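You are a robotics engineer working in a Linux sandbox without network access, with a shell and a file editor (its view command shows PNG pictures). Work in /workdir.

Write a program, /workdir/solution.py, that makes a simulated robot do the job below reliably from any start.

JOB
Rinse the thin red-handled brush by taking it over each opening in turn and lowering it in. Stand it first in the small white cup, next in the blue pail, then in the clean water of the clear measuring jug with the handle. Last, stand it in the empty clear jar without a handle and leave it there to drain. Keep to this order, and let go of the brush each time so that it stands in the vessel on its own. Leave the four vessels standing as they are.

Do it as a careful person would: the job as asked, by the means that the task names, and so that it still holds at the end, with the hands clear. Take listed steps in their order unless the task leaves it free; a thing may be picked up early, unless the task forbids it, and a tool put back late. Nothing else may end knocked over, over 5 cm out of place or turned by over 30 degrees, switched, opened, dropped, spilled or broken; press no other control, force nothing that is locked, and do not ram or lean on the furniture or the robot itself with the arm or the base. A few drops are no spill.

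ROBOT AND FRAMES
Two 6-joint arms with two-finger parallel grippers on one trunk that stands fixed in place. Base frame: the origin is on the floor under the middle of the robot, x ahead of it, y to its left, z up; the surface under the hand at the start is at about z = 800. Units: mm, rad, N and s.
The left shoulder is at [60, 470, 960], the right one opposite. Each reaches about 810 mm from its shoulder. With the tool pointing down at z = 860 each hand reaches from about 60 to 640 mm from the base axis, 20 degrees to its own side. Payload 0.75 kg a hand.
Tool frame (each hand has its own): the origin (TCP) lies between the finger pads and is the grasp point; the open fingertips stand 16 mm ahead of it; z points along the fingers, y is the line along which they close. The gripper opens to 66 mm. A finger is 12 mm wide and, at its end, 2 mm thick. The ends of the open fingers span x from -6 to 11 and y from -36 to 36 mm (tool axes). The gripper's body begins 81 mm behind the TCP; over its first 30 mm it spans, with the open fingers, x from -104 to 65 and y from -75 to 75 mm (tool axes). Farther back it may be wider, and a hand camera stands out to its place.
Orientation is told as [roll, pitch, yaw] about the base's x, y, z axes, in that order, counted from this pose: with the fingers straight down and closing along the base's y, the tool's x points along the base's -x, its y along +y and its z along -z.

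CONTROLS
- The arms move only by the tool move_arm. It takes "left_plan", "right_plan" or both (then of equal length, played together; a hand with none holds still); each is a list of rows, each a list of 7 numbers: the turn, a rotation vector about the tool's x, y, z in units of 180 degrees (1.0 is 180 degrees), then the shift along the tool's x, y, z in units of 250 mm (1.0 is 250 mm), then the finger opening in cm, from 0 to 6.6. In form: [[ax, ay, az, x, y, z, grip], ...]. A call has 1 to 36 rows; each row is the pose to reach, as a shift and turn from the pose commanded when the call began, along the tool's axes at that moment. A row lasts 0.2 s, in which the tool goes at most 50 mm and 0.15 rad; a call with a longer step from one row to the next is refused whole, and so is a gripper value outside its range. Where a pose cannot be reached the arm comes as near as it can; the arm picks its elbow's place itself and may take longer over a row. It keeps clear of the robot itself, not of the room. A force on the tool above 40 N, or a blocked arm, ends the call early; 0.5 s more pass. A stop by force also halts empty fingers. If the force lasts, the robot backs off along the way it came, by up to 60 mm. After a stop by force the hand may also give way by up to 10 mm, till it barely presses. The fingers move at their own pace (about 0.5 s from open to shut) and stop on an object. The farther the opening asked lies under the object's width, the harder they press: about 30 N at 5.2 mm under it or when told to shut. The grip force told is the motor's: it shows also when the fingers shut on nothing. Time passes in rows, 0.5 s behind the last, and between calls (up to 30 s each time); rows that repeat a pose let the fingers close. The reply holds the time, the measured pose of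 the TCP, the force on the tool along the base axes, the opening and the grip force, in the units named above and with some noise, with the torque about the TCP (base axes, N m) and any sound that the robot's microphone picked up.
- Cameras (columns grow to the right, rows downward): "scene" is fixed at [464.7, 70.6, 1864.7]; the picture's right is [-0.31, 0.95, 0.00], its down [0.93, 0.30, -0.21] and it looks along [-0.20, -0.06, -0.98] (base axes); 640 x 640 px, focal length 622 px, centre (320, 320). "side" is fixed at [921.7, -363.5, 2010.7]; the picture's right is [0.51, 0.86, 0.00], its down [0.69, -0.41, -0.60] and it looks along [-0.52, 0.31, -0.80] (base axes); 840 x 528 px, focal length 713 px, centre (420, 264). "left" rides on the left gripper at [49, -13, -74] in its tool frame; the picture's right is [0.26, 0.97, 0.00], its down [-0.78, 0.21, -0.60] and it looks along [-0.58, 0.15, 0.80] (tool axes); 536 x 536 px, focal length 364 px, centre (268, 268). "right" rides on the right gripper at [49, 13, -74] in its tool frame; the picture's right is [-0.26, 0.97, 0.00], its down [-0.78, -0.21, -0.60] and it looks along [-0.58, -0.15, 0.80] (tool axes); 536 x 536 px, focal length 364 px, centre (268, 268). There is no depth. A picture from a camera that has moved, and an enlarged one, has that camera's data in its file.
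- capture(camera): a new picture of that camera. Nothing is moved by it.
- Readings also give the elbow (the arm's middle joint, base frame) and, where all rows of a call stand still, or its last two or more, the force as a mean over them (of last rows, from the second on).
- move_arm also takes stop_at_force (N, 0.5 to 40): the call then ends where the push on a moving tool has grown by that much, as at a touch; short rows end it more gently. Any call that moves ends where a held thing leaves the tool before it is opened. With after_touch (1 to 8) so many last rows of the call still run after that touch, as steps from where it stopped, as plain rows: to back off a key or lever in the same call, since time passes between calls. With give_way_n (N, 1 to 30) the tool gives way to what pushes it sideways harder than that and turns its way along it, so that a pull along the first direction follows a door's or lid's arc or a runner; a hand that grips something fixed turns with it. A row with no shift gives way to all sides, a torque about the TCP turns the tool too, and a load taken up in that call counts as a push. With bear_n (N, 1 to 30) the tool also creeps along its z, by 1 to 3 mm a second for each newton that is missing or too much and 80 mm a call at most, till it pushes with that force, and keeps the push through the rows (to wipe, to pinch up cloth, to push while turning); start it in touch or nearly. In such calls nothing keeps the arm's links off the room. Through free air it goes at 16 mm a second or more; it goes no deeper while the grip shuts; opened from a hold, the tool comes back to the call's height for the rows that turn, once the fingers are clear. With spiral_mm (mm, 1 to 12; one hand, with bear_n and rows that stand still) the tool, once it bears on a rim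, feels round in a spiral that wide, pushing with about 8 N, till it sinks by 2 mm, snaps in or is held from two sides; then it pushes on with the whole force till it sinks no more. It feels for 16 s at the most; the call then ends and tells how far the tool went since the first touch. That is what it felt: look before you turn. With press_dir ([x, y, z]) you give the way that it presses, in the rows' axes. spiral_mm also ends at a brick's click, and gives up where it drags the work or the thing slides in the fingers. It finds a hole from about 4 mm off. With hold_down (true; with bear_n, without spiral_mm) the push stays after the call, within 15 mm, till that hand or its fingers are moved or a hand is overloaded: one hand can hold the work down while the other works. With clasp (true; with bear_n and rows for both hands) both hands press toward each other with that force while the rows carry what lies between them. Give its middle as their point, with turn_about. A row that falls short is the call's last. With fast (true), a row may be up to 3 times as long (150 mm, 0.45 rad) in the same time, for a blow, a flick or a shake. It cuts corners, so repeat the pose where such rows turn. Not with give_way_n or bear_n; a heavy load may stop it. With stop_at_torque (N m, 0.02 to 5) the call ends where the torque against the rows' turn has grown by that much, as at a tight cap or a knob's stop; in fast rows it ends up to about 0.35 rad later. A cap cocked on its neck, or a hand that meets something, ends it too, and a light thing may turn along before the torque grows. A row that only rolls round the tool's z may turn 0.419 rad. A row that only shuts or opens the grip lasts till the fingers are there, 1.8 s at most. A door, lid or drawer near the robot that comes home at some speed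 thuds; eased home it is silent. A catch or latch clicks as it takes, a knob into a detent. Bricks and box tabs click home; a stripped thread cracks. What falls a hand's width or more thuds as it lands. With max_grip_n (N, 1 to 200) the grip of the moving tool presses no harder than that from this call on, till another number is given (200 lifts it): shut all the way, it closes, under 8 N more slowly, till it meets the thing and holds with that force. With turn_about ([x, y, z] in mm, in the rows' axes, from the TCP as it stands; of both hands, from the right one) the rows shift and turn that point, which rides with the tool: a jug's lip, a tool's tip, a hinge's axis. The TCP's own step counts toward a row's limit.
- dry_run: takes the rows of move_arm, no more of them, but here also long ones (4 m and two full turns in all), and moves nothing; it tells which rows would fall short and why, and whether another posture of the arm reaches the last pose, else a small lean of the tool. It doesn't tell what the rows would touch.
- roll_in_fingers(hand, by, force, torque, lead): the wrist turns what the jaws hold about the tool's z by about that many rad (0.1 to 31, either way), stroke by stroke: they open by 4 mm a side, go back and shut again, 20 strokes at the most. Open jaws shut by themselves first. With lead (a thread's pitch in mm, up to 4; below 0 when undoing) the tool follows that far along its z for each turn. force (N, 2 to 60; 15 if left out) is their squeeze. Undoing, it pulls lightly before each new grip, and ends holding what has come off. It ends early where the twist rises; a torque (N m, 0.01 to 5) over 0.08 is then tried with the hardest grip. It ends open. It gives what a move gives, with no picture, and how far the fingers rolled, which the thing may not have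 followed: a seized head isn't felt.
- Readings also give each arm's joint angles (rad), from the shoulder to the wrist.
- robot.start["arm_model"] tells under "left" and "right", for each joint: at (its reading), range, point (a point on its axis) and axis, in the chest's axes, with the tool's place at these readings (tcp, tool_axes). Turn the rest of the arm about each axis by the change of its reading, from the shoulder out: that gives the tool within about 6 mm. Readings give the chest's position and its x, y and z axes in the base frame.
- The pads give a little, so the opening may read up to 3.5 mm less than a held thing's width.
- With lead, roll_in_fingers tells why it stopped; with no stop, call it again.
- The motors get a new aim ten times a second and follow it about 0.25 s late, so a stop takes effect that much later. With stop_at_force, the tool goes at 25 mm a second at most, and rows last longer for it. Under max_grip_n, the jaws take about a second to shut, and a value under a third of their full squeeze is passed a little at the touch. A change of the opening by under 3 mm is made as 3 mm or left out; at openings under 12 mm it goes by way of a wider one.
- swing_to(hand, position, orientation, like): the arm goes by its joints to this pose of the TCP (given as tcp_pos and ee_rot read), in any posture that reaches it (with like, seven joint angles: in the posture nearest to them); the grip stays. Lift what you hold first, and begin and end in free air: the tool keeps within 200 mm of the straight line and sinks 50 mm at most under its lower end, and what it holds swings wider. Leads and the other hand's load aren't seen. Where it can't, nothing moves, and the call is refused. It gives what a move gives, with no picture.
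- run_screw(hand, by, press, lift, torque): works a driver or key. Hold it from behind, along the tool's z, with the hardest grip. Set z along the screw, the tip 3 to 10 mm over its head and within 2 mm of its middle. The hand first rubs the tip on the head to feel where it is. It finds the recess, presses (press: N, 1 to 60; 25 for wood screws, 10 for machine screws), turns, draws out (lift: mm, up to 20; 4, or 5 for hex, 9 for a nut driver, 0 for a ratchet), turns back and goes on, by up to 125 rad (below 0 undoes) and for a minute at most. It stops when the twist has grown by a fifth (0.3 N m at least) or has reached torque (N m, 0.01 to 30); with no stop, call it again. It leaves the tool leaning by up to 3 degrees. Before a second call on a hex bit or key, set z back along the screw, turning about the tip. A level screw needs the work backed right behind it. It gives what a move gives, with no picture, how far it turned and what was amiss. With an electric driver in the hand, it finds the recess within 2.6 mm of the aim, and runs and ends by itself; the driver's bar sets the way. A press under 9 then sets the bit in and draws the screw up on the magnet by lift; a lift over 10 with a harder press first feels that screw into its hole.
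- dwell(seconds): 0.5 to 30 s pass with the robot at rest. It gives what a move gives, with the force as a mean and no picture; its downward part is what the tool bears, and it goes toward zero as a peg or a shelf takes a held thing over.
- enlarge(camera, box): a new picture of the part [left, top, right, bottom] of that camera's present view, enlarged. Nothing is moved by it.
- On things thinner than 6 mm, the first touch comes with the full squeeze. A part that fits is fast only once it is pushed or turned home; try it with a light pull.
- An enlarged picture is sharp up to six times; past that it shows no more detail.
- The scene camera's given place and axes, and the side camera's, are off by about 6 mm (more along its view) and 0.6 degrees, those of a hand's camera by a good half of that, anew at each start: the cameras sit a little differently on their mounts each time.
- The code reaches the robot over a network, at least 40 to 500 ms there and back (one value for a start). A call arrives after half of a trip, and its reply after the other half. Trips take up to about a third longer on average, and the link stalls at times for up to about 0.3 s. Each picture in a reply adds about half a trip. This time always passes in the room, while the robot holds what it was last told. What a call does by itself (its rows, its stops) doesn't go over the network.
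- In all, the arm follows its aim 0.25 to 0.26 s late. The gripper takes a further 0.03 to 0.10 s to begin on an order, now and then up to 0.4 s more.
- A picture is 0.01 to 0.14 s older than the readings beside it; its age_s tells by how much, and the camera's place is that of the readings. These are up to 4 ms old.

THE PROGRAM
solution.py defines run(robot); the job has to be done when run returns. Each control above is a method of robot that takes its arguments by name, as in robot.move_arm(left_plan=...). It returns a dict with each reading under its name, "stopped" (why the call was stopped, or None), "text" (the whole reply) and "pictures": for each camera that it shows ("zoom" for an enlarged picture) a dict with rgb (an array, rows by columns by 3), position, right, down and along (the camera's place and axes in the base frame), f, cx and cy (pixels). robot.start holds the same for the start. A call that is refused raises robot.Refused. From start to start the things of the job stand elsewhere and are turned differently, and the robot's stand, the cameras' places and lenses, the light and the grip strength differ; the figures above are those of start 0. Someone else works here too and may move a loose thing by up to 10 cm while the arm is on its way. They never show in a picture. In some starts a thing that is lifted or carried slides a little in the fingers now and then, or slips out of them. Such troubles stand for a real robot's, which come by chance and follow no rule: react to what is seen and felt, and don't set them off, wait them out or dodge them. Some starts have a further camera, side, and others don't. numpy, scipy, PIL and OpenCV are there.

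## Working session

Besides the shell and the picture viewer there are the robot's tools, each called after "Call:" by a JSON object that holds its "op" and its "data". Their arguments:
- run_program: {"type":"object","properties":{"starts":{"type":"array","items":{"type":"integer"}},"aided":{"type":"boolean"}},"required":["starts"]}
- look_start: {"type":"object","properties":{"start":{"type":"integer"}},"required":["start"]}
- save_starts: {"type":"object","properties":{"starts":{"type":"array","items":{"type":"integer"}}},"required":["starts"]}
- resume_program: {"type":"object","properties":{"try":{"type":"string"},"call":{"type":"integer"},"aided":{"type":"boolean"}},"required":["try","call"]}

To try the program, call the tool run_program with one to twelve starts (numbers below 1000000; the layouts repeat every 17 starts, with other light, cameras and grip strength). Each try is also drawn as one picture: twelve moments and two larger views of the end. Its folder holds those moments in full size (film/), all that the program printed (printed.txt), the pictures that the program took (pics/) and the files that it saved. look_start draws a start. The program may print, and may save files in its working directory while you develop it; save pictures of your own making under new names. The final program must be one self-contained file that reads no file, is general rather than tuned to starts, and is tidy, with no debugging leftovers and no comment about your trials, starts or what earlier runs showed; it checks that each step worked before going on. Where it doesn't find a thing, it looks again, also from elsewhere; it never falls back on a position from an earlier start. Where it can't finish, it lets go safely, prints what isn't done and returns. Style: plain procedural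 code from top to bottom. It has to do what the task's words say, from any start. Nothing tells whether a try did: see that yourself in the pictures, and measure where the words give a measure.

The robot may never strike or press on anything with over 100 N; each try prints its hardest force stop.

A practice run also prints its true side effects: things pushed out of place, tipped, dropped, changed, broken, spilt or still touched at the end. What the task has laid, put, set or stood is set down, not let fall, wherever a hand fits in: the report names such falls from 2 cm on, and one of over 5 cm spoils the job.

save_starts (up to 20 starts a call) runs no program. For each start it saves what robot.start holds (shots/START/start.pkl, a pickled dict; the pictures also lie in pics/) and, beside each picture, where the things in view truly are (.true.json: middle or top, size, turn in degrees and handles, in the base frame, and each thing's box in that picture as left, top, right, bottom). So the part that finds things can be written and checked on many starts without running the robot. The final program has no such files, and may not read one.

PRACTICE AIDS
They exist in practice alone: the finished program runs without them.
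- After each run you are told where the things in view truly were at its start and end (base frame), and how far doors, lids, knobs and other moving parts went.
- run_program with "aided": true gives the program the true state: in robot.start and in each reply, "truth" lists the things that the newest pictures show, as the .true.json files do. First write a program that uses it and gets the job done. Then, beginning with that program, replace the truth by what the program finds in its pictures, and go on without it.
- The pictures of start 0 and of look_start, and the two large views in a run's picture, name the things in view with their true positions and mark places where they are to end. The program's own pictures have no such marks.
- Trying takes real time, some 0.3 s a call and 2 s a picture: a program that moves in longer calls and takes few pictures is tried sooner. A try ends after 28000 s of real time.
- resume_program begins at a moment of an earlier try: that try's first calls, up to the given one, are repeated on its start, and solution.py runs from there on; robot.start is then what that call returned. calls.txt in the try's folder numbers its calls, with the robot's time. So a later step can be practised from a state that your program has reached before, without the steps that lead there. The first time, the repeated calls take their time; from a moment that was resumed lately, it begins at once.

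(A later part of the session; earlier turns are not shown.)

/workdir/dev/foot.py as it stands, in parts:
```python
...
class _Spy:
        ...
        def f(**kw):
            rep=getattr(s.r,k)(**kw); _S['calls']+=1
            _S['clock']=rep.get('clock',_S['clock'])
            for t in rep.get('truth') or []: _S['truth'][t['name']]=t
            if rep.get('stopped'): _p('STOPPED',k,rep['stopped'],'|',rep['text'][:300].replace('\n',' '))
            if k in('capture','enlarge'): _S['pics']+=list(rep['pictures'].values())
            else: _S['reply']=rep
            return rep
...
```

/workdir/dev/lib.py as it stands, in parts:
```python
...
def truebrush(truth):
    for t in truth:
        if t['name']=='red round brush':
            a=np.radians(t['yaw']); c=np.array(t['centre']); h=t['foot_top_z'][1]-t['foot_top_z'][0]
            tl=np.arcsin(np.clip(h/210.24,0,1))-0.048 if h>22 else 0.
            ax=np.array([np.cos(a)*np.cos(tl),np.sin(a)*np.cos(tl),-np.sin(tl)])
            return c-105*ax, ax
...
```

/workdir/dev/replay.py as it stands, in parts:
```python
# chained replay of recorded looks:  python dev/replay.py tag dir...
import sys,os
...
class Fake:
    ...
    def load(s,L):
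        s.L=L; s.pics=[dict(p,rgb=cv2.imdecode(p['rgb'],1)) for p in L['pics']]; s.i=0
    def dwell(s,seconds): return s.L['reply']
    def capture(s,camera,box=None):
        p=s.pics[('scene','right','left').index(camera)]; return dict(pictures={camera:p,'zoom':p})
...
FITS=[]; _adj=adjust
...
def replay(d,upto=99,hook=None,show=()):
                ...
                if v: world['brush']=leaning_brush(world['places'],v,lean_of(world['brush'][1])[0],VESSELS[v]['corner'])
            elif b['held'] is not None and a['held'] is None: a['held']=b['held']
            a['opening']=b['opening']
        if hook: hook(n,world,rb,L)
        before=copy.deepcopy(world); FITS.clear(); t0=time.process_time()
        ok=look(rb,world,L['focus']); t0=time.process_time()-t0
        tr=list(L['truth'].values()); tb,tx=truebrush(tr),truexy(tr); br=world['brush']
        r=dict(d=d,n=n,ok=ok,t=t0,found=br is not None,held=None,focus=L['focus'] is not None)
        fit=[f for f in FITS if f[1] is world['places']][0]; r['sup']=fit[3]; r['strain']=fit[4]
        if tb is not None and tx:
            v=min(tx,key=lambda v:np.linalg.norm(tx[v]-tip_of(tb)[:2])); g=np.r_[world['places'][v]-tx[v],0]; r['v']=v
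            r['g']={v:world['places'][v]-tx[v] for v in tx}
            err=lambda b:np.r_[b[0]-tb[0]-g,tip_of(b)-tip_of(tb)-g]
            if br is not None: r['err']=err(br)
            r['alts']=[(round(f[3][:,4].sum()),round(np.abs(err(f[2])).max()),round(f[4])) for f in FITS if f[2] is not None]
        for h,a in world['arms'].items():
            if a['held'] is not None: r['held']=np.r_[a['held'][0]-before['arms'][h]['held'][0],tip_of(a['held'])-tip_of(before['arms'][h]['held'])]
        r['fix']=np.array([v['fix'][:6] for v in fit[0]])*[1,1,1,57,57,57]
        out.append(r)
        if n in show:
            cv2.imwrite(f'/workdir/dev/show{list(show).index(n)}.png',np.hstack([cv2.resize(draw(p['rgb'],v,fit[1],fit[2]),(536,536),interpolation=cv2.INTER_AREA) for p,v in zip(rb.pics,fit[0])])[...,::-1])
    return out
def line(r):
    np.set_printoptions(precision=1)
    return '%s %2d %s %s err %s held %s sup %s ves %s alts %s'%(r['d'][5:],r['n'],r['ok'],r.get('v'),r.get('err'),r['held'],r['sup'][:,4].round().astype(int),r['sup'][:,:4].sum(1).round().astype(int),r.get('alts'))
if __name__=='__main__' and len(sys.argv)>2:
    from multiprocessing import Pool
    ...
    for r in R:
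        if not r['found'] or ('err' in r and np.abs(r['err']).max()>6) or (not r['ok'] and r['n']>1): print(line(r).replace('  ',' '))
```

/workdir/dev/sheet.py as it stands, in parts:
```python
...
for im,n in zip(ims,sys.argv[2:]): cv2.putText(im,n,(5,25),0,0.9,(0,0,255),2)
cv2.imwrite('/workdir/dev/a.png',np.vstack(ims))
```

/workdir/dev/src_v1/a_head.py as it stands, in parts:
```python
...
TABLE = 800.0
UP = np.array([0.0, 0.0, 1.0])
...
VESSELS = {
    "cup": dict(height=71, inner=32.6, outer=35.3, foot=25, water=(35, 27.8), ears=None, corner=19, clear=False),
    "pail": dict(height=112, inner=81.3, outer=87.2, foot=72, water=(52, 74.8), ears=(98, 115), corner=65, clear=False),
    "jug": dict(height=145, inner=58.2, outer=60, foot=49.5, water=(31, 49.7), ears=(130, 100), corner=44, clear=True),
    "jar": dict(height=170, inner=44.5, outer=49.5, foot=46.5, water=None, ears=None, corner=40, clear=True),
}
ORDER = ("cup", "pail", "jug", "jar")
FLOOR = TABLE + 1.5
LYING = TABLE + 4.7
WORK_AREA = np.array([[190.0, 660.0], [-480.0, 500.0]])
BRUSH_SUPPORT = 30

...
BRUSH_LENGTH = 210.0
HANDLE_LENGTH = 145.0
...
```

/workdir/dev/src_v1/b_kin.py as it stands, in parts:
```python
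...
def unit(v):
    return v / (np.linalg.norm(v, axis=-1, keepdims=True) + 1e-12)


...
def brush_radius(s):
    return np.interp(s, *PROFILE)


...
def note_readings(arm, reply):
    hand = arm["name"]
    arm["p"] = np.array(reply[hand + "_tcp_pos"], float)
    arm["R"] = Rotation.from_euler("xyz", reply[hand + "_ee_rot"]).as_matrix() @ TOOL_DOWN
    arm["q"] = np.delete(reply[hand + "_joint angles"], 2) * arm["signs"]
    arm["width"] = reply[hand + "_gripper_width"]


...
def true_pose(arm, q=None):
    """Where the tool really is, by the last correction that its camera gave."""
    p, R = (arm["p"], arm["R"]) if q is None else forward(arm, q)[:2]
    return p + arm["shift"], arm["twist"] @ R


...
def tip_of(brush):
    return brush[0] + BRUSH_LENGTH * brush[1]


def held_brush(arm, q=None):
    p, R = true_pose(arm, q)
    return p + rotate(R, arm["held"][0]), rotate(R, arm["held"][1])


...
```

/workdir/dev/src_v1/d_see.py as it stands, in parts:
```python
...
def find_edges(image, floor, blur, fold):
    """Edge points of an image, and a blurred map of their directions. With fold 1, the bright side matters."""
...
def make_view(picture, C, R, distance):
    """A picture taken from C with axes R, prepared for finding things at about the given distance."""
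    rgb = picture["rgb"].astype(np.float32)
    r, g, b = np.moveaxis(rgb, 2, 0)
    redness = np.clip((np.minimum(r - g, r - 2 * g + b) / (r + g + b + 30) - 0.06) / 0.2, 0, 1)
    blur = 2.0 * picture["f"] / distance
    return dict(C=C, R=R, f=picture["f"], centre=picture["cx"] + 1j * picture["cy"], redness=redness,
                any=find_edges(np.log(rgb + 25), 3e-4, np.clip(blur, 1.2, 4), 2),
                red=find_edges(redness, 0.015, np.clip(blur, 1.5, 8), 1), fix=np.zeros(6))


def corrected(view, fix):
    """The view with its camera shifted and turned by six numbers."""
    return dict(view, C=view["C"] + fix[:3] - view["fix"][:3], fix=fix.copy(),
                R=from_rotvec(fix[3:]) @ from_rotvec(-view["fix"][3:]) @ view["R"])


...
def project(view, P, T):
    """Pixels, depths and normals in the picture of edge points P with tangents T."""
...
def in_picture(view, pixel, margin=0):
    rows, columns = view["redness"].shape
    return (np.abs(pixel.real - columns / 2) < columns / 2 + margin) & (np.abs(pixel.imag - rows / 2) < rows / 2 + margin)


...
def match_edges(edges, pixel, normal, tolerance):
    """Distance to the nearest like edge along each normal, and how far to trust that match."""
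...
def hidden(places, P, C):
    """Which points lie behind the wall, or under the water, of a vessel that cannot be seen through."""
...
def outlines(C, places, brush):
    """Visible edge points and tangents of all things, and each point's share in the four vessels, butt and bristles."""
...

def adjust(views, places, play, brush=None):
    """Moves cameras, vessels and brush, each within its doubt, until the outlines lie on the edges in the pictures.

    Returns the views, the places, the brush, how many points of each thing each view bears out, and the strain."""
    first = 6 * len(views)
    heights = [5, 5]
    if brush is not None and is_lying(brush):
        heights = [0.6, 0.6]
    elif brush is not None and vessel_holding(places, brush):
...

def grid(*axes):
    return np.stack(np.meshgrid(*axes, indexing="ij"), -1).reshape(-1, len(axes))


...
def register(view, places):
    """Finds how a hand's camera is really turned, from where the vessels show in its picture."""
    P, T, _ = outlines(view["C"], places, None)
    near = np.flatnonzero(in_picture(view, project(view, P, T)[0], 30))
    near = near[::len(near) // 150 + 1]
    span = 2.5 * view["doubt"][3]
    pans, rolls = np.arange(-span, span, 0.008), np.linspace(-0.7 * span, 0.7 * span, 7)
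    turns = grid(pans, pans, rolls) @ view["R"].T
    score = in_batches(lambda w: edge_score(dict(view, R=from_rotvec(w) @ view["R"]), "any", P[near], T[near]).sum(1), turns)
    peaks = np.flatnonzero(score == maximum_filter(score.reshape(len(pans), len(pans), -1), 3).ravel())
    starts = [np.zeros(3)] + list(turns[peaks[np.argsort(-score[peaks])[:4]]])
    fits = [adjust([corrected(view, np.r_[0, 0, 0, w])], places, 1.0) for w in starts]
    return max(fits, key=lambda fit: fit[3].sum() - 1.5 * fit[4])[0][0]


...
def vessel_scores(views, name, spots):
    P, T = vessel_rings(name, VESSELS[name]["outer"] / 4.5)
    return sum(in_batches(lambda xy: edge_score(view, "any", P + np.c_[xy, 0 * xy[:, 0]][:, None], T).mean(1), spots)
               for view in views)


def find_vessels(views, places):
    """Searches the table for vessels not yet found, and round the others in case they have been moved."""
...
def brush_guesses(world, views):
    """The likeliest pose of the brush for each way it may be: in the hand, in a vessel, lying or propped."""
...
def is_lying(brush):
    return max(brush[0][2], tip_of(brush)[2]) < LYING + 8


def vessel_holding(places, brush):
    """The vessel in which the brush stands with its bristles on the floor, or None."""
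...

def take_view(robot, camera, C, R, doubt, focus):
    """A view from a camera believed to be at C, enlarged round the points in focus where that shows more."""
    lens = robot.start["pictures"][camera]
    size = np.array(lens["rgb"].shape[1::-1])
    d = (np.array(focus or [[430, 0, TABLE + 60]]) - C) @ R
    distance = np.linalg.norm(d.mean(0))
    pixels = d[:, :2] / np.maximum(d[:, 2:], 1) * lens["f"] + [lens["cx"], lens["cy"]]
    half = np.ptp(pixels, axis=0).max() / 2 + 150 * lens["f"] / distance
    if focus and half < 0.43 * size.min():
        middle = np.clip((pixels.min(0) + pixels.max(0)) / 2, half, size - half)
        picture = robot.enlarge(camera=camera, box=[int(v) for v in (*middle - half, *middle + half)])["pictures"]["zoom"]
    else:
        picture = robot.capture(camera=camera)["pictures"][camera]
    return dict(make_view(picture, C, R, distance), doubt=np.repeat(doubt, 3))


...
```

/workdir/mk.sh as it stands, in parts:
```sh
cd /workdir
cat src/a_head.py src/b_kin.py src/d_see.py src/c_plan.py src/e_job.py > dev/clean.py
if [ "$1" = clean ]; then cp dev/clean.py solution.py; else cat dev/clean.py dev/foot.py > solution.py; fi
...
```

```bash
cd /workdir; python - <<'E'
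s=open('src/d_see.py').read()

s=s.replace('''    redness = np.clip((np.minimum(r - g, r - 2 * g + b) / (r + g + b + 30) - 0.06) / 0.2, 0, 1)
    blur = 2.0 * picture["f"] / distance
    return dict(C=C, R=R, f=picture["f"], centre=picture["cx"] + 1j * picture["cy"], redness=redness,
                any=find_edges(np.log(rgb + 25), 3e-4, np.clip(blur, 1.2, 4), 2),
                red=find_edges(redness, 0.015, np.clip(blur, 1.5, 8), 1), fix=np.zeros(6))
''','''    tint = np.minimum(r - g, r - 2 * g + b) / (r + g + b + 30)
    redness = np.clip((tint - 0.06) / 0.2, 0, 1)
    scale = picture["f"] / distance
    bare = (g > 110) & (maximum_filter(cv2.blur(tint, (3, 3)), 2 * int(np.clip(2.5 * scale, 1, 8)) + 1) < 0.045)
    return dict(C=C, R=R, f=picture["f"], centre=picture["cx"] + 1j * picture["cy"], redness=redness, bare=bare,
                any=find_edges(np.log(rgb + 25), 3e-4, np.clip(2 * scale, 1.2, 4), 2),
                red=find_edges(redness, 0.015, np.clip(3 * scale, 1.5, 12), 1), fix=np.zeros(6))
''')

a=s.index('def adjust(views'); b=s.index('def grid(')
s=s[:a]+'''def brush_ties(views, places, brush):
    """What is known of the brush beforehand, as weighted linear conditions on the moves of cameras, vessels and its ends."""
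    ties = []

    def tie(station, direction, move, doubt, other=None, share=None):
        row = np.zeros(6 * len(views) + 18)
        row[-6:] = np.outer([1 - station / BRUSH_LENGTH, station / BRUSH_LENGTH], direction).ravel()
        if other is not None:
            row[other:other + len(share)] = -share
        ties.append(np.r_[row, move] / doubt)

    butt, axis = brush
    holders = [i for i, view in enumerate(views) if view["holder"] is not None]
    name = vessel_holding(places, brush)
    tie(BRUSH_LENGTH, axis, 0, 0.1, -6, axis)
    if holders:
        view = views[holders[0]]
        for station, doubts in ((0, (3, 1.2, 3)), (BRUSH_LENGTH, (5, 2.5, 5))):
            for direction, doubt in zip((view["R"] @ view["holder"]["mount"][1].T).T, doubts):
                carried = np.r_[direction, np.cross(butt + station * axis - view["C"], direction)]
                tie(station, direction, -carried @ view["fix"], doubt, 6 * holders[0], carried)
    elif is_lying(brush):
        tie(0, UP, LYING - butt[2], 0.6)
        tie(BRUSH_LENGTH, UP, LYING - tip_of(brush)[2], 0.6)
    elif name:
        v = VESSELS[name]
        station = (TABLE + v["height"] - butt[2]) / axis[2]
        offset = butt + station * axis - np.r_[places[name], TABLE + v["height"]]
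        outward = unit(unit(offset) - (unit(offset) @ axis) * axis)
        gap = (v["inner"] * unit(offset) - offset) @ outward - brush_radius(station)
        tie(station, outward, gap, 2.5, 6 * len(views) + 3 * ORDER.index(name), outward)
        tie(BRUSH_LENGTH, UP, FLOOR - tip_of(brush)[2], 1.0)
    return np.array(ties)[:, :-1], np.array(ties)[:, -1]


def adjust(views, places, play, brush=None):
    """Moves cameras, vessels and brush, each within its doubt, until the outlines lie on the edges in the pictures.

    The unknowns are six per camera, three per vessel and per end of the brush, and how thick it looks in each view."""
    first, last = 6 * len(views), 6 * len(views) + 18
    doubts = np.concatenate([view["doubt"] for view in views] + [[play, play, 0.01] * 4, [8] * 6, [0.5] * len(views)])
    A, b = np.diag(1 / doubts), np.zeros(len(doubts))
    if brush is not None:
        rows, moves = brush_ties(views, places, brush)
        A, b = np.vstack([A, np.pad(rows, ((0, 0), (0, len(views))))]), np.r_[b, moves]
    x = np.concatenate([view["fix"] for view in views] + [np.zeros(18 + len(views))])
    models = [outlines(view["C"], places, brush) for view in views]
    support = np.zeros((len(views), 5))
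    for loose, spare in ((7, 10), (6, 7), (5, 5), (4, 3), (3, 1.5), (2, 0.7), (2, 0.3), (1.5, 0.2), (1.5, 0.2)):
        H, g = A.T @ A, A.T @ (b - A @ x)
        for i, (P, T, share) in enumerate(models):
            view = corrected(views[i], x[6 * i:6 * i + 6])
            P = P + share @ x[first:last].reshape(6, 3)
            pixel, depth, normal = project(view, P, T)
            seen, red, scale = in_picture(view, pixel), share[:, 4:].any(1), depth / view["f"]
            pixel = pixel + red * x[last + i] * normal / scale
            tolerance = loose * np.hypot(0.6 * scale, 0.3) + spare * red
            match = np.zeros((2, len(P)))
            for kind, k in (("any", seen & ~red), ("red", seen & red)):
                match[:, k] = match_edges(view[kind], pixel[k], normal[k], tolerance[k] / scale[k])
            skew = ((pixel - view["centre"]) * normal.conj()).real / view["f"]
            plane = np.c_[normal.real, normal.imag, -skew * seen] @ view["R"].T
            J = np.zeros((len(P), len(x)))
            J[:, 6 * i:6 * i + 6] = -np.c_[plane, np.cross(P - view["C"], plane)]
            J[:, first:last] = (share[:, :, None] * plane[:, None]).reshape(-1, 18)
            J[:, last + i] = red
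            weighted = J.T * match[1] / (2 * tolerance ** 2)
            H += weighted @ J
            g += weighted @ (match[0] * scale)
            support[i] = match[1] @ np.c_[share[:, :4], red]
        x += np.linalg.solve(H, g)
    moves = x[first:last].reshape(6, 3)
    views = [corrected(view, x[6 * i:6 * i + 6]) for i, view in enumerate(views)]
    places = {name: xy + moves[ORDER.index(name), :2] for name, xy in places.items()}
    if brush is not None:
        brush = brush[0] + moves[4], unit(BRUSH_LENGTH * brush[1] + moves[5] - moves[4])
        support[:, 4] -= [denial(view, places, brush) for view in views]
    return dict(views=views, places=places, brush=brush, support=support, strain=np.sum((A @ x - b) ** 2), thick=x[last:])


def denial(view, places, brush):
    """How much of the red handle ought to show where the picture is bright and has no red."""
    P = brush[0] + np.linspace(2, HANDLE_LENGTH - 2, 48)[:, None] * brush[1]
    pixel = project(view, P, brush[1])[0]
    pixel = pixel[in_picture(view, pixel) & ~hidden(places, P, view["C"])]
    return view["bare"][pixel.imag.astype(int), pixel.real.astype(int)].sum()


'''+s[b:]
s=s.replace('return max(fits, key=lambda fit: fit[3].sum() - 1.5 * fit[4])[0][0]','return max(fits, key=lambda fit: fit["support"].sum() - 1.5 * fit["strain"])["views"][0]')

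a=s.index('def take_view(')
s=s[:a]+'''def take_view(robot, camera, C, R, doubt, focus, holder=None):
    """A view from a camera believed to be at C, enlarged round the points in focus where that shows more."""
    lens = robot.start["pictures"][camera]
    size = np.array(lens["rgb"].shape[1::-1])
    d = (np.array(focus or [[430, 0, TABLE + 60]]) - C) @ R
    distance = np.linalg.norm(d.mean(0))
    pixels = d[:, :2] / np.maximum(d[:, 2:], 1) * lens["f"] + [lens["cx"], lens["cy"]]
    half = np.ptp(pixels, axis=0).max() / 2 + 150 * lens["f"] / distance
    if focus and half < 0.43 * size.min():
        middle = np.clip((pixels.min(0) + pixels.max(0)) / 2, half, size - half)
        picture = robot.enlarge(camera=camera, box=[int(v) for v in (*middle - half, *middle + half)])["pictures"]["zoom"]
    else:
        picture = robot.capture(camera=camera)["pictures"][camera]
    return dict(make_view(picture, C, R, distance), doubt=np.repeat(doubt, 3), holder=holder)


def locate_hands(world, views):
    """Takes the hands' true poses from their cameras, and with them the pose of a brush that is held."""
    for arm, view in zip(world["arms"].values(), views[1:]):
        R = view["R"] @ arm["mount"][1].T
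        arm.update(shift=view["C"] - R @ arm["mount"][0] - arm["p"], twist=R @ arm["R"].T, seen_at=arm["q"])


def expected_brush(world):
    held = [held_brush(arm) for arm in world["arms"].values() if arm["held"] is not None]
    return held[0] if held else world["brush"]


def look(robot, world, focus=None):
    """Brings vessels, brush and hands up to date from all three cameras. Returns whether all is much as expected."""
    first, before = not world["places"], world["places"]
    reply = robot.dwell(seconds=0.5)
    views = [take_view(robot, "scene", *world["scene"], (7.0, 0.01) if first else (0.7, 0.0007), focus)]
    for arm in world["arms"].values():
        note_readings(arm, reply)
        p, R = true_pose(arm)
        change = 2 if arm["seen_at"] is None else min(1, np.abs(arm["q"] - arm["seen_at"]).max() / 0.8)
        doubt = (0.8 + 3.5 * change, 0.003 + 0.028 * change)
        holder = None if arm["held"] is None else arm
        views.append(take_view(robot, arm["name"], p + R @ arm["mount"][0], R @ arm["mount"][1], doubt, focus, holder))
    expected = expected_brush(world)
    steady = [view is views[0] or view["doubt"][3] < 0.006 for view in views]
    world["places"] = places = find_vessels([view for view, still in zip(views, steady) if still], before)
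    if not places:
        return False
    views = [view if still else register(view, places) for view, still in zip(views, steady)]
    locate_hands(world, views)
    play = 10.0 if first else 2.0
    guesses = [(expected_brush(world), 6)] * (expected is not None) + [(guess, 0) for guess in brush_guesses(world, views)]
    fit, best = None, BRUSH_SUPPORT
    for guess, favour in guesses:
        trial = adjust(views, places, play, guess)
        merit = trial["support"][:, 4].sum() - 0.5 * trial["strain"] + favour
        if merit > best:
            fit, best = trial, merit
    fit = fit or adjust(views, places, play)
    views, places, brush = fit["views"], fit["places"], fit["brush"]
    world.update(places=places, brush=brush, scene=(views[0]["C"], views[0]["R"]))
    world["evidence"] = {name: vessel_scores(views, name, xy[None])[0] for name, xy in places.items()}
    locate_hands(world, views)
    for arm in world["arms"].values():
        if arm["held"] is not None and brush is not None:
            p, R = true_pose(arm)
            arm["held"] = (brush[0] - p) @ R, brush[1] @ R
    if brush is None or expected is None or len(before) < len(places):
        return False
    shifts = [brush[0] - expected[0], tip_of(brush) - tip_of(expected)] + [places[name] - before[name] for name in places]
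    return max(map(np.linalg.norm, shifts)) < 15
'''
open('src/d_see.py','w').write(s)
s=open('src/a_head.py').read()
s=s.replace('FLOOR = TABLE + 1.5','FLOOR = TABLE + 2.5').replace('BRUSH_SUPPORT = 30','BRUSH_SUPPORT = 20')
open('src/a_head.py','w').write(s)
s=open('dev/replay.py').read()
s=s.replace("fit=[f for f in FITS if f[1] is world['places']][0]; r['sup']=fit[3]; r['strain']=fit[4]","fit=[f for f in FITS if f['places'] is world['places']][0]; r['sup']=fit['support']; r['strain']=fit['strain']; r['thick']=fit.get('thick'); r['ev']=world.get('evidence')")
s=s.replace("(round(f[3][:,4].sum()),round(np.abs(err(f[2])).max()),round(f[4])) for f in FITS if f[2] is not None","(round(f['support'][:,4].sum()),round(np.abs(err(f['brush'])).max()),round(f['strain'])) for f in FITS if f['brush'] is not None")
s=s.replace("for v in fit[0]])*","for v in fit['views']])*").replace("v,fit[1],fit[2])","v,fit['places'],fit['brush'])").replace("zip(rb.pics,fit[0])","zip(rb.pics,fit['views'])")
s=s.replace("print(line(r).replace('  ',' '))","print(' '.join(line(r).split()))")
open('dev/replay.py','w').write(s)
E
time python dev/replay.py v2 runs/008_start0 runs/009_start[2-8] dev/r1 | cut -c1-220
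```

```text
270 notfound 0 notok 13 rms [1.38 1.88 2.22 1.77 1.68 1.37] mean [-0.44  0.12 -1.5   0.9  -0.36 -0.23] pct [2.79 3.87 5.37 7.17 8.16] t 2.1
009_start2 12 True pail err [1.2 6.4 1.8 1.9 6.7 2.4] held [ 1.7 -0.6 -1.3 -0. 1.1 4.7] sup [ 0 28 36] ves [396 70 289] alts [(64, 7, 5), (65, 7, 4)]
009_start2 39 True jar err [ 0.3 7.2 -2.3 0.3 0.5 0.2] held [-0.1 -0.6 0.5 -3. 0.3 1.2] sup [32 44 40] ves [334 248 167] alts [(117, 7, 13), (111, 8, 13)]
009_start2 40 True jar err [-1.2 7.4 -2.5 0.7 3.6 -1.3] held [ 0.9 0.1 -0.7 2.2 -0.8 -1.1] sup [35 34 37] ves [337 194 138] alts [(106, 7, 4), (106, 7, 4)]
009_start2 41 True jar err [-0.4 6.6 -3.3 0.2 -0.1 -1. ] held [-0.6 -0. 0.8 0.5 1.2 0.5] sup [31 31 22] ves [332 216 117] alts [(84, 7, 4), (85, 8, 4)]
009_start4 19 True jug err [-3.7 -0.5 -6. 3.3 -0.1 -2.5] held [ 1.1 0.2 -0.2 4.7 -0.2 2.2] sup [22 29 12] ves [298 249 148] alts [(63, 6, 7), (50, 2, 7)]
009_start4 26 False jar err [-0. -1.1 0.7 2.1 -4.2 2. ] held [ 5. 0.5 -0.5 3.6 -0. -0.1] sup [37 39 33] ves [308 324 129] alts [(108, 4, 12), (107, 5, 14)]
009_start5 19 True jug err [-4.2 -6.4 -1.3 -0.5 -2. 1.4] held [ 0.1 0.8 -3.2 1.2 0.7 -1.7] sup [17 37 17] ves [211 256 102] alts [(72, 6, 6), (71, 6, 5)]
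009_start7 5 False cup err [-3.1 0.1 -1.5 2.6 -1.4 1.3] held [ 0.5 -0. 0.7 0.3 1.5 0.4] sup [39 19 45] ves [254 154 195] alts [(103, 3, 7), (103, 3, 7)]
009_start7 13 True pail err [-0.5 6.3 -3.6 1.2 -4. 7. ] held [ 0.8 -0.2 0.1 0.2 0.4 0.6] sup [14 22 44] ves [325 293 81] alts [(80, 7, 5), (80, 7, 5)]
009_start7 18 True pail err [ 2.1 -2. -6.3 1.3 -7.5 0.4] held None sup [10 24 32] ves [331 310 68] alts [(67, 8, 6), (39, 35, 4), (66, 5, 7)]
009_start7 19 True jug err [-3.7 6.1 0.8 0.4 -1.4 5.7] held [-0.9 0.4 -0.6 -2.1 1.3 -1.4] sup [ 0 19 2] ves [440 200 155] alts [(21, 6, 4), (25, 5, 4)]
009_start7 20 True jug err [-2.9 6.1 0.1 1.4 0.3 4.3] held [-0.7 0.5 -0.2 0.4 0.7 0.5] sup [ 0 21 4] ves [412 205 171] alts [(24, 6, 3), (16, 25, 2)]
009_start7 24 False jug err [ 0.2 0.6 -3.7 1.4 -1.7 -1.8] held None sup [47 13 26] ves [532 346 305] alts [(-103, 186, 9), (86, 4, 14)]
009_start7 30 True jug err [ 0.1 0.2 -6.7 -1.7 -0.7 -6.2] held [-0.3 0.1 0.8 -0.5 0.2 0.5] sup [25 4 25] ves [173 225 41] alts [(54, 7, 3), (52, 5, 3)]
009_start7 31 False jug err [ 0.8 -2.6 1.9 -3.1 0.9 -1.1] held None sup [36 15 21] ves [184 219 101] alts [(73, 3, 11), (56, 207, 6), (65, 22, 6)]
real	5m10.001s
user	9m41.538s
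sys	0m1.802s
```

```bash
cd /workdir; cat > dev/s1.py <<'E'
exec(open('dev/replay.py').read().split("if __name__")[0])
R=pickle.load(open('dev/R_v2.pkl','rb'))
T=np.array([r['thick'] for r in R]); S=np.array([r['sup'][:,4] for r in R])
for k in range(3): m=S[:,k]>20; print('thick',k,np.percentile(T[m,k],[5,25,50,75,95]))
for v in ORDER:
    e=[r['ev'][v] for r in R if r['held'] is not None and r['v']==v]; print(v,'target evidence',np.percentile(e,[0,5,25,50,100]),'survey',np.percentile([r['ev'][v] for r in R if not r['focus']],[0,5,50]))
    g=np.array([r['g'][v]-r['g']['pail'] for r in R if v in r.get('g',{}) and 'pail' in r['g'] and r['v']==v]); print('   rel',np.percentile(np.linalg.norm(g,axis=1),[50,90,100]))
F=np.array([r['fix'][1:] for r in R]).reshape(-1,6); print(np.percentile(np.abs(F),[50,90,99,100],axis=0))
replay('runs/009_start2',41,show=(39,41,20))
cv2.imwrite('dev/a.png',np.vstack([cv2.imread(f'dev/show{i}.png') for i in range(3)]))
E
python dev/s1.py
```

```text
thick 0 [-0.4  -0.21 -0.13 -0.02  0.53]
thick 1 [-0.46 -0.25 -0.1   0.11  0.41]
thick 2 [-0.5  -0.32 -0.19  0.02  0.39]
cup target evidence [0.49 0.55 0.75 0.92 1.63] survey [0.48 0.79 1.24]
   rel [0.73 1.95 2.17]
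pail target evidence [1.01 1.06 1.13 1.27 1.6 ] survey [1.03 1.13 1.59]
   rel [0. 0. 0.]
jug target evidence [0.55 0.84 0.99 1.13 1.56] survey [0.66 0.7  1.04]
   rel [1.34 2.31 4.41]
jar target evidence [0.52 0.83 1.19 1.24 1.58] survey [0.62 0.8  1.09]
   rel [1.18 1.8  2.36]
[[ 0.23  0.35  0.33  0.07  0.09  0.07]
 [ 1.72  2.22  1.91  0.86  0.92  0.95]
 [ 6.06  7.79  4.37  2.7   2.5   2.75]
 [12.9  12.21  7.12  4.75  3.89  5.4 ]]
```

View /workdir/dev/a.png

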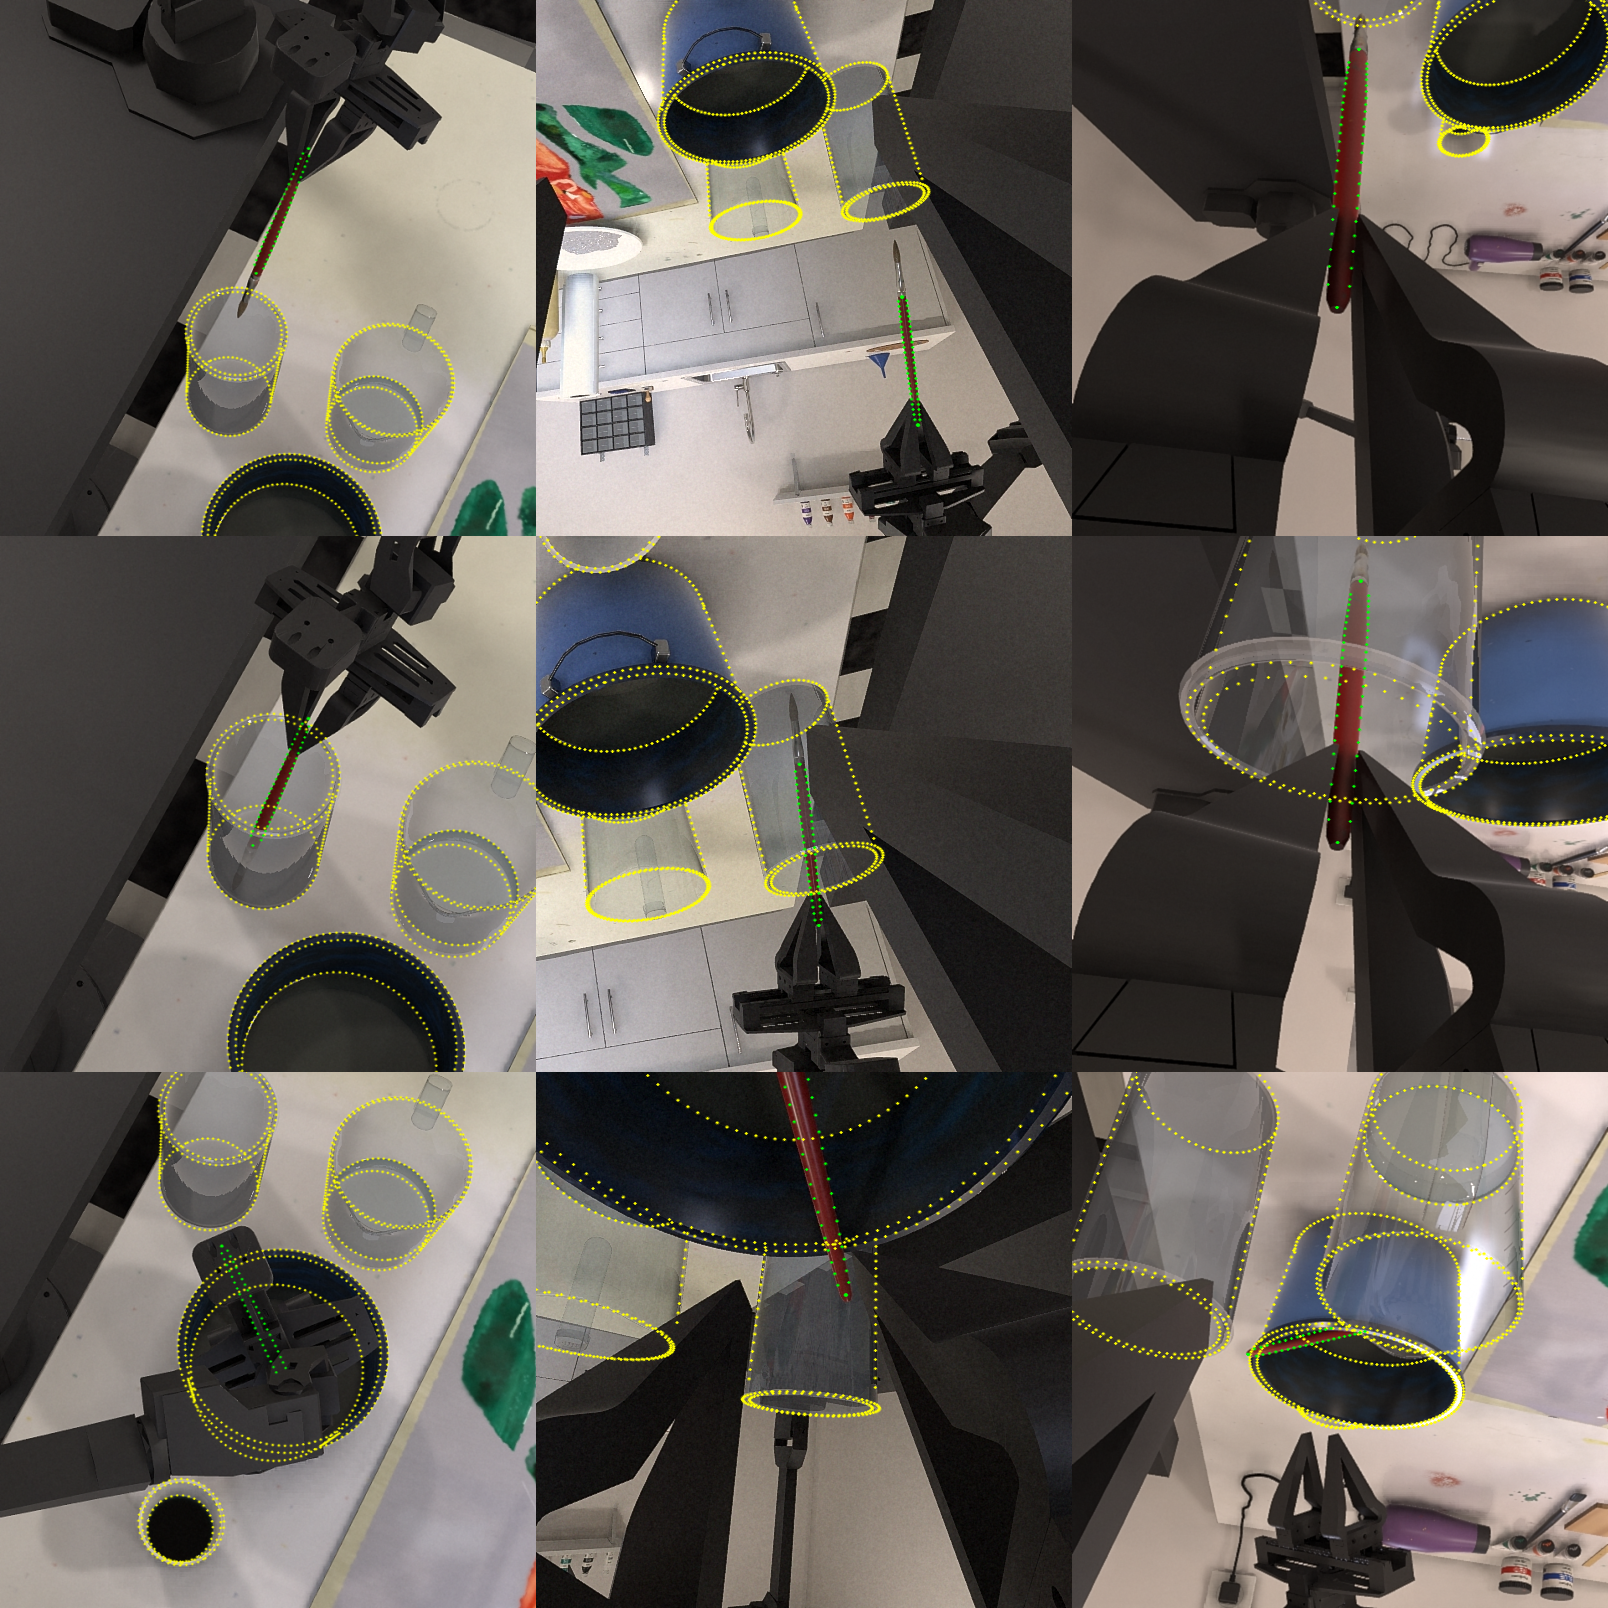

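```bash
cd /workdir; cat > dev/s2.py <<'E'
exec(open('dev/replay.py').read().split("if __name__")[0])
def one(d):
    rng=np.random.default_rng(sum(map(ord,d))); out=[]; rb=Fake(None); was=None
    for f in sorted(glob.glob(d+'/look*.pkl')):
        L=pickle.load(open(f,'rb')); rb.load(L)
        if rb.start['pictures'] is None: rb.start['pictures']=dict(zip(('scene','right','left'),rb.pics))
        w=L['world']; held=[a for a in w['arms'].values() if a['held'] is not None]
        moved=[np.abs(a['q']-a['seen_at']).max()>.3 for a in w['arms'].values() if a['seen_at'] is not None]
        if L['focus'] is None or not any(moved) or (held and was): was=bool(held); continue
        was=bool(held)
        for rep in range(2):
            world=copy.deepcopy(w)
            name=min(w['places'],key=lambda v:np.linalg.norm(w['places'][v]-L['focus'][-1][:2])) if len(L['focus'])>2 else 'brush'
            while True:
                a=rng.uniform(0,6.28); dv=rng.uniform(12,100)*np.array([np.cos(a),np.sin(a)])
                if name=='brush' or all(np.linalg.norm(w['places'][name]+dv-xy)>VESSELS[name]['outer']+VESSELS[o]['outer'] for o,xy in w['places'].items() if o!=name): break
            if name!='brush': world['places'][name]=w['places'][name]+dv
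            if not held: world['brush']=(w['brush'][0]+np.r_[dv,0],w['brush'][1])
            ok=look(rb,world,L['focus'])
            e=np.linalg.norm(world['places'][name]-w['places'][name]) if name!='brush' else -1
            tb=truebrush(list(L['truth'].values()))
            eb=None if world['brush'] is None else np.linalg.norm(tip_of(world['brush'])-tip_of(expected_brush(w))).round()
            out.append((f[5:],name,bool(held),np.linalg.norm(dv).round(),ok,round(e,1),eb,round(world['evidence'].get(name,0),2)))
    return out
from multiprocessing import Pool
with Pool(2) as p: R=sum(p.map(one,sys.argv[1:],1),[])
print(len(R))
for r in R:
    if r[5]>5 or r[6] is None or r[6]>14 or (r[4] and r[3]>20): print(*r)
E
time python dev/s2.py runs/008_start0 runs/009_start[2-8]
```

```text
Shell command timed out.
Tool interaction exceeded 880.0 seconds.
```

```bash

```

```text
(no output)
```

```bash
cd /workdir; pkill -f s2.py; free -m; dmesg 2>/dev/null | tail -3; sed -i 's/^with Pool(2).*/R=sum(map(one,sys.argv[1:]),[])/' dev/s2.py; time timeout 200 python dev/s2.py runs/008_start0
```

```text
               total        used        free      shared  buff/cache   available
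Mem:            3984         299        3760          13          98        3685
Swap:              0           0           0
16
real	0m40.925s
user	0m37.591s
sys	0m2.060s
```

```bash
cd /workdir; time (ls -d runs/009_start[2-8] | xargs -P2 -n1 timeout 120 python dev/s2.py)
```

```text
16
009_start3/look05.pkl cup True 89.0 True 89.5 11.0 0.12
009_start3/look05.pkl cup True 52.0 True 52.9 11.0 0.11
009_start3/look10.pkl cup False 34.0 False 34.8 3.0 0.19
009_start3/look10.pkl cup False 88.0 False 88.1 None 0.17
20
16
009_start4/look26.pkl jar True 71.0 False 0.6 16.0 1.14
009_start4/look26.pkl jar True 71.0 False 0.6 16.0 1.14
16
18
009_start6/look09.pkl cup True 71.0 False 0.4 15.0 1.22
009_start6/look09.pkl cup True 29.0 False 0.4 15.0 1.22
009_start6/look14.pkl cup False 16.0 True 15.9 17.0 0.66
009_start6/look14.pkl cup False 58.0 False 58.3 265.0 0.24
20
009_start7/look05.pkl cup True 96.0 False 0.3 15.0 1.64
009_start7/look05.pkl cup True 63.0 False 0.3 15.0 1.64
16
real	2m40.628s
user	4m35.353s
sys	0m13.279s
```

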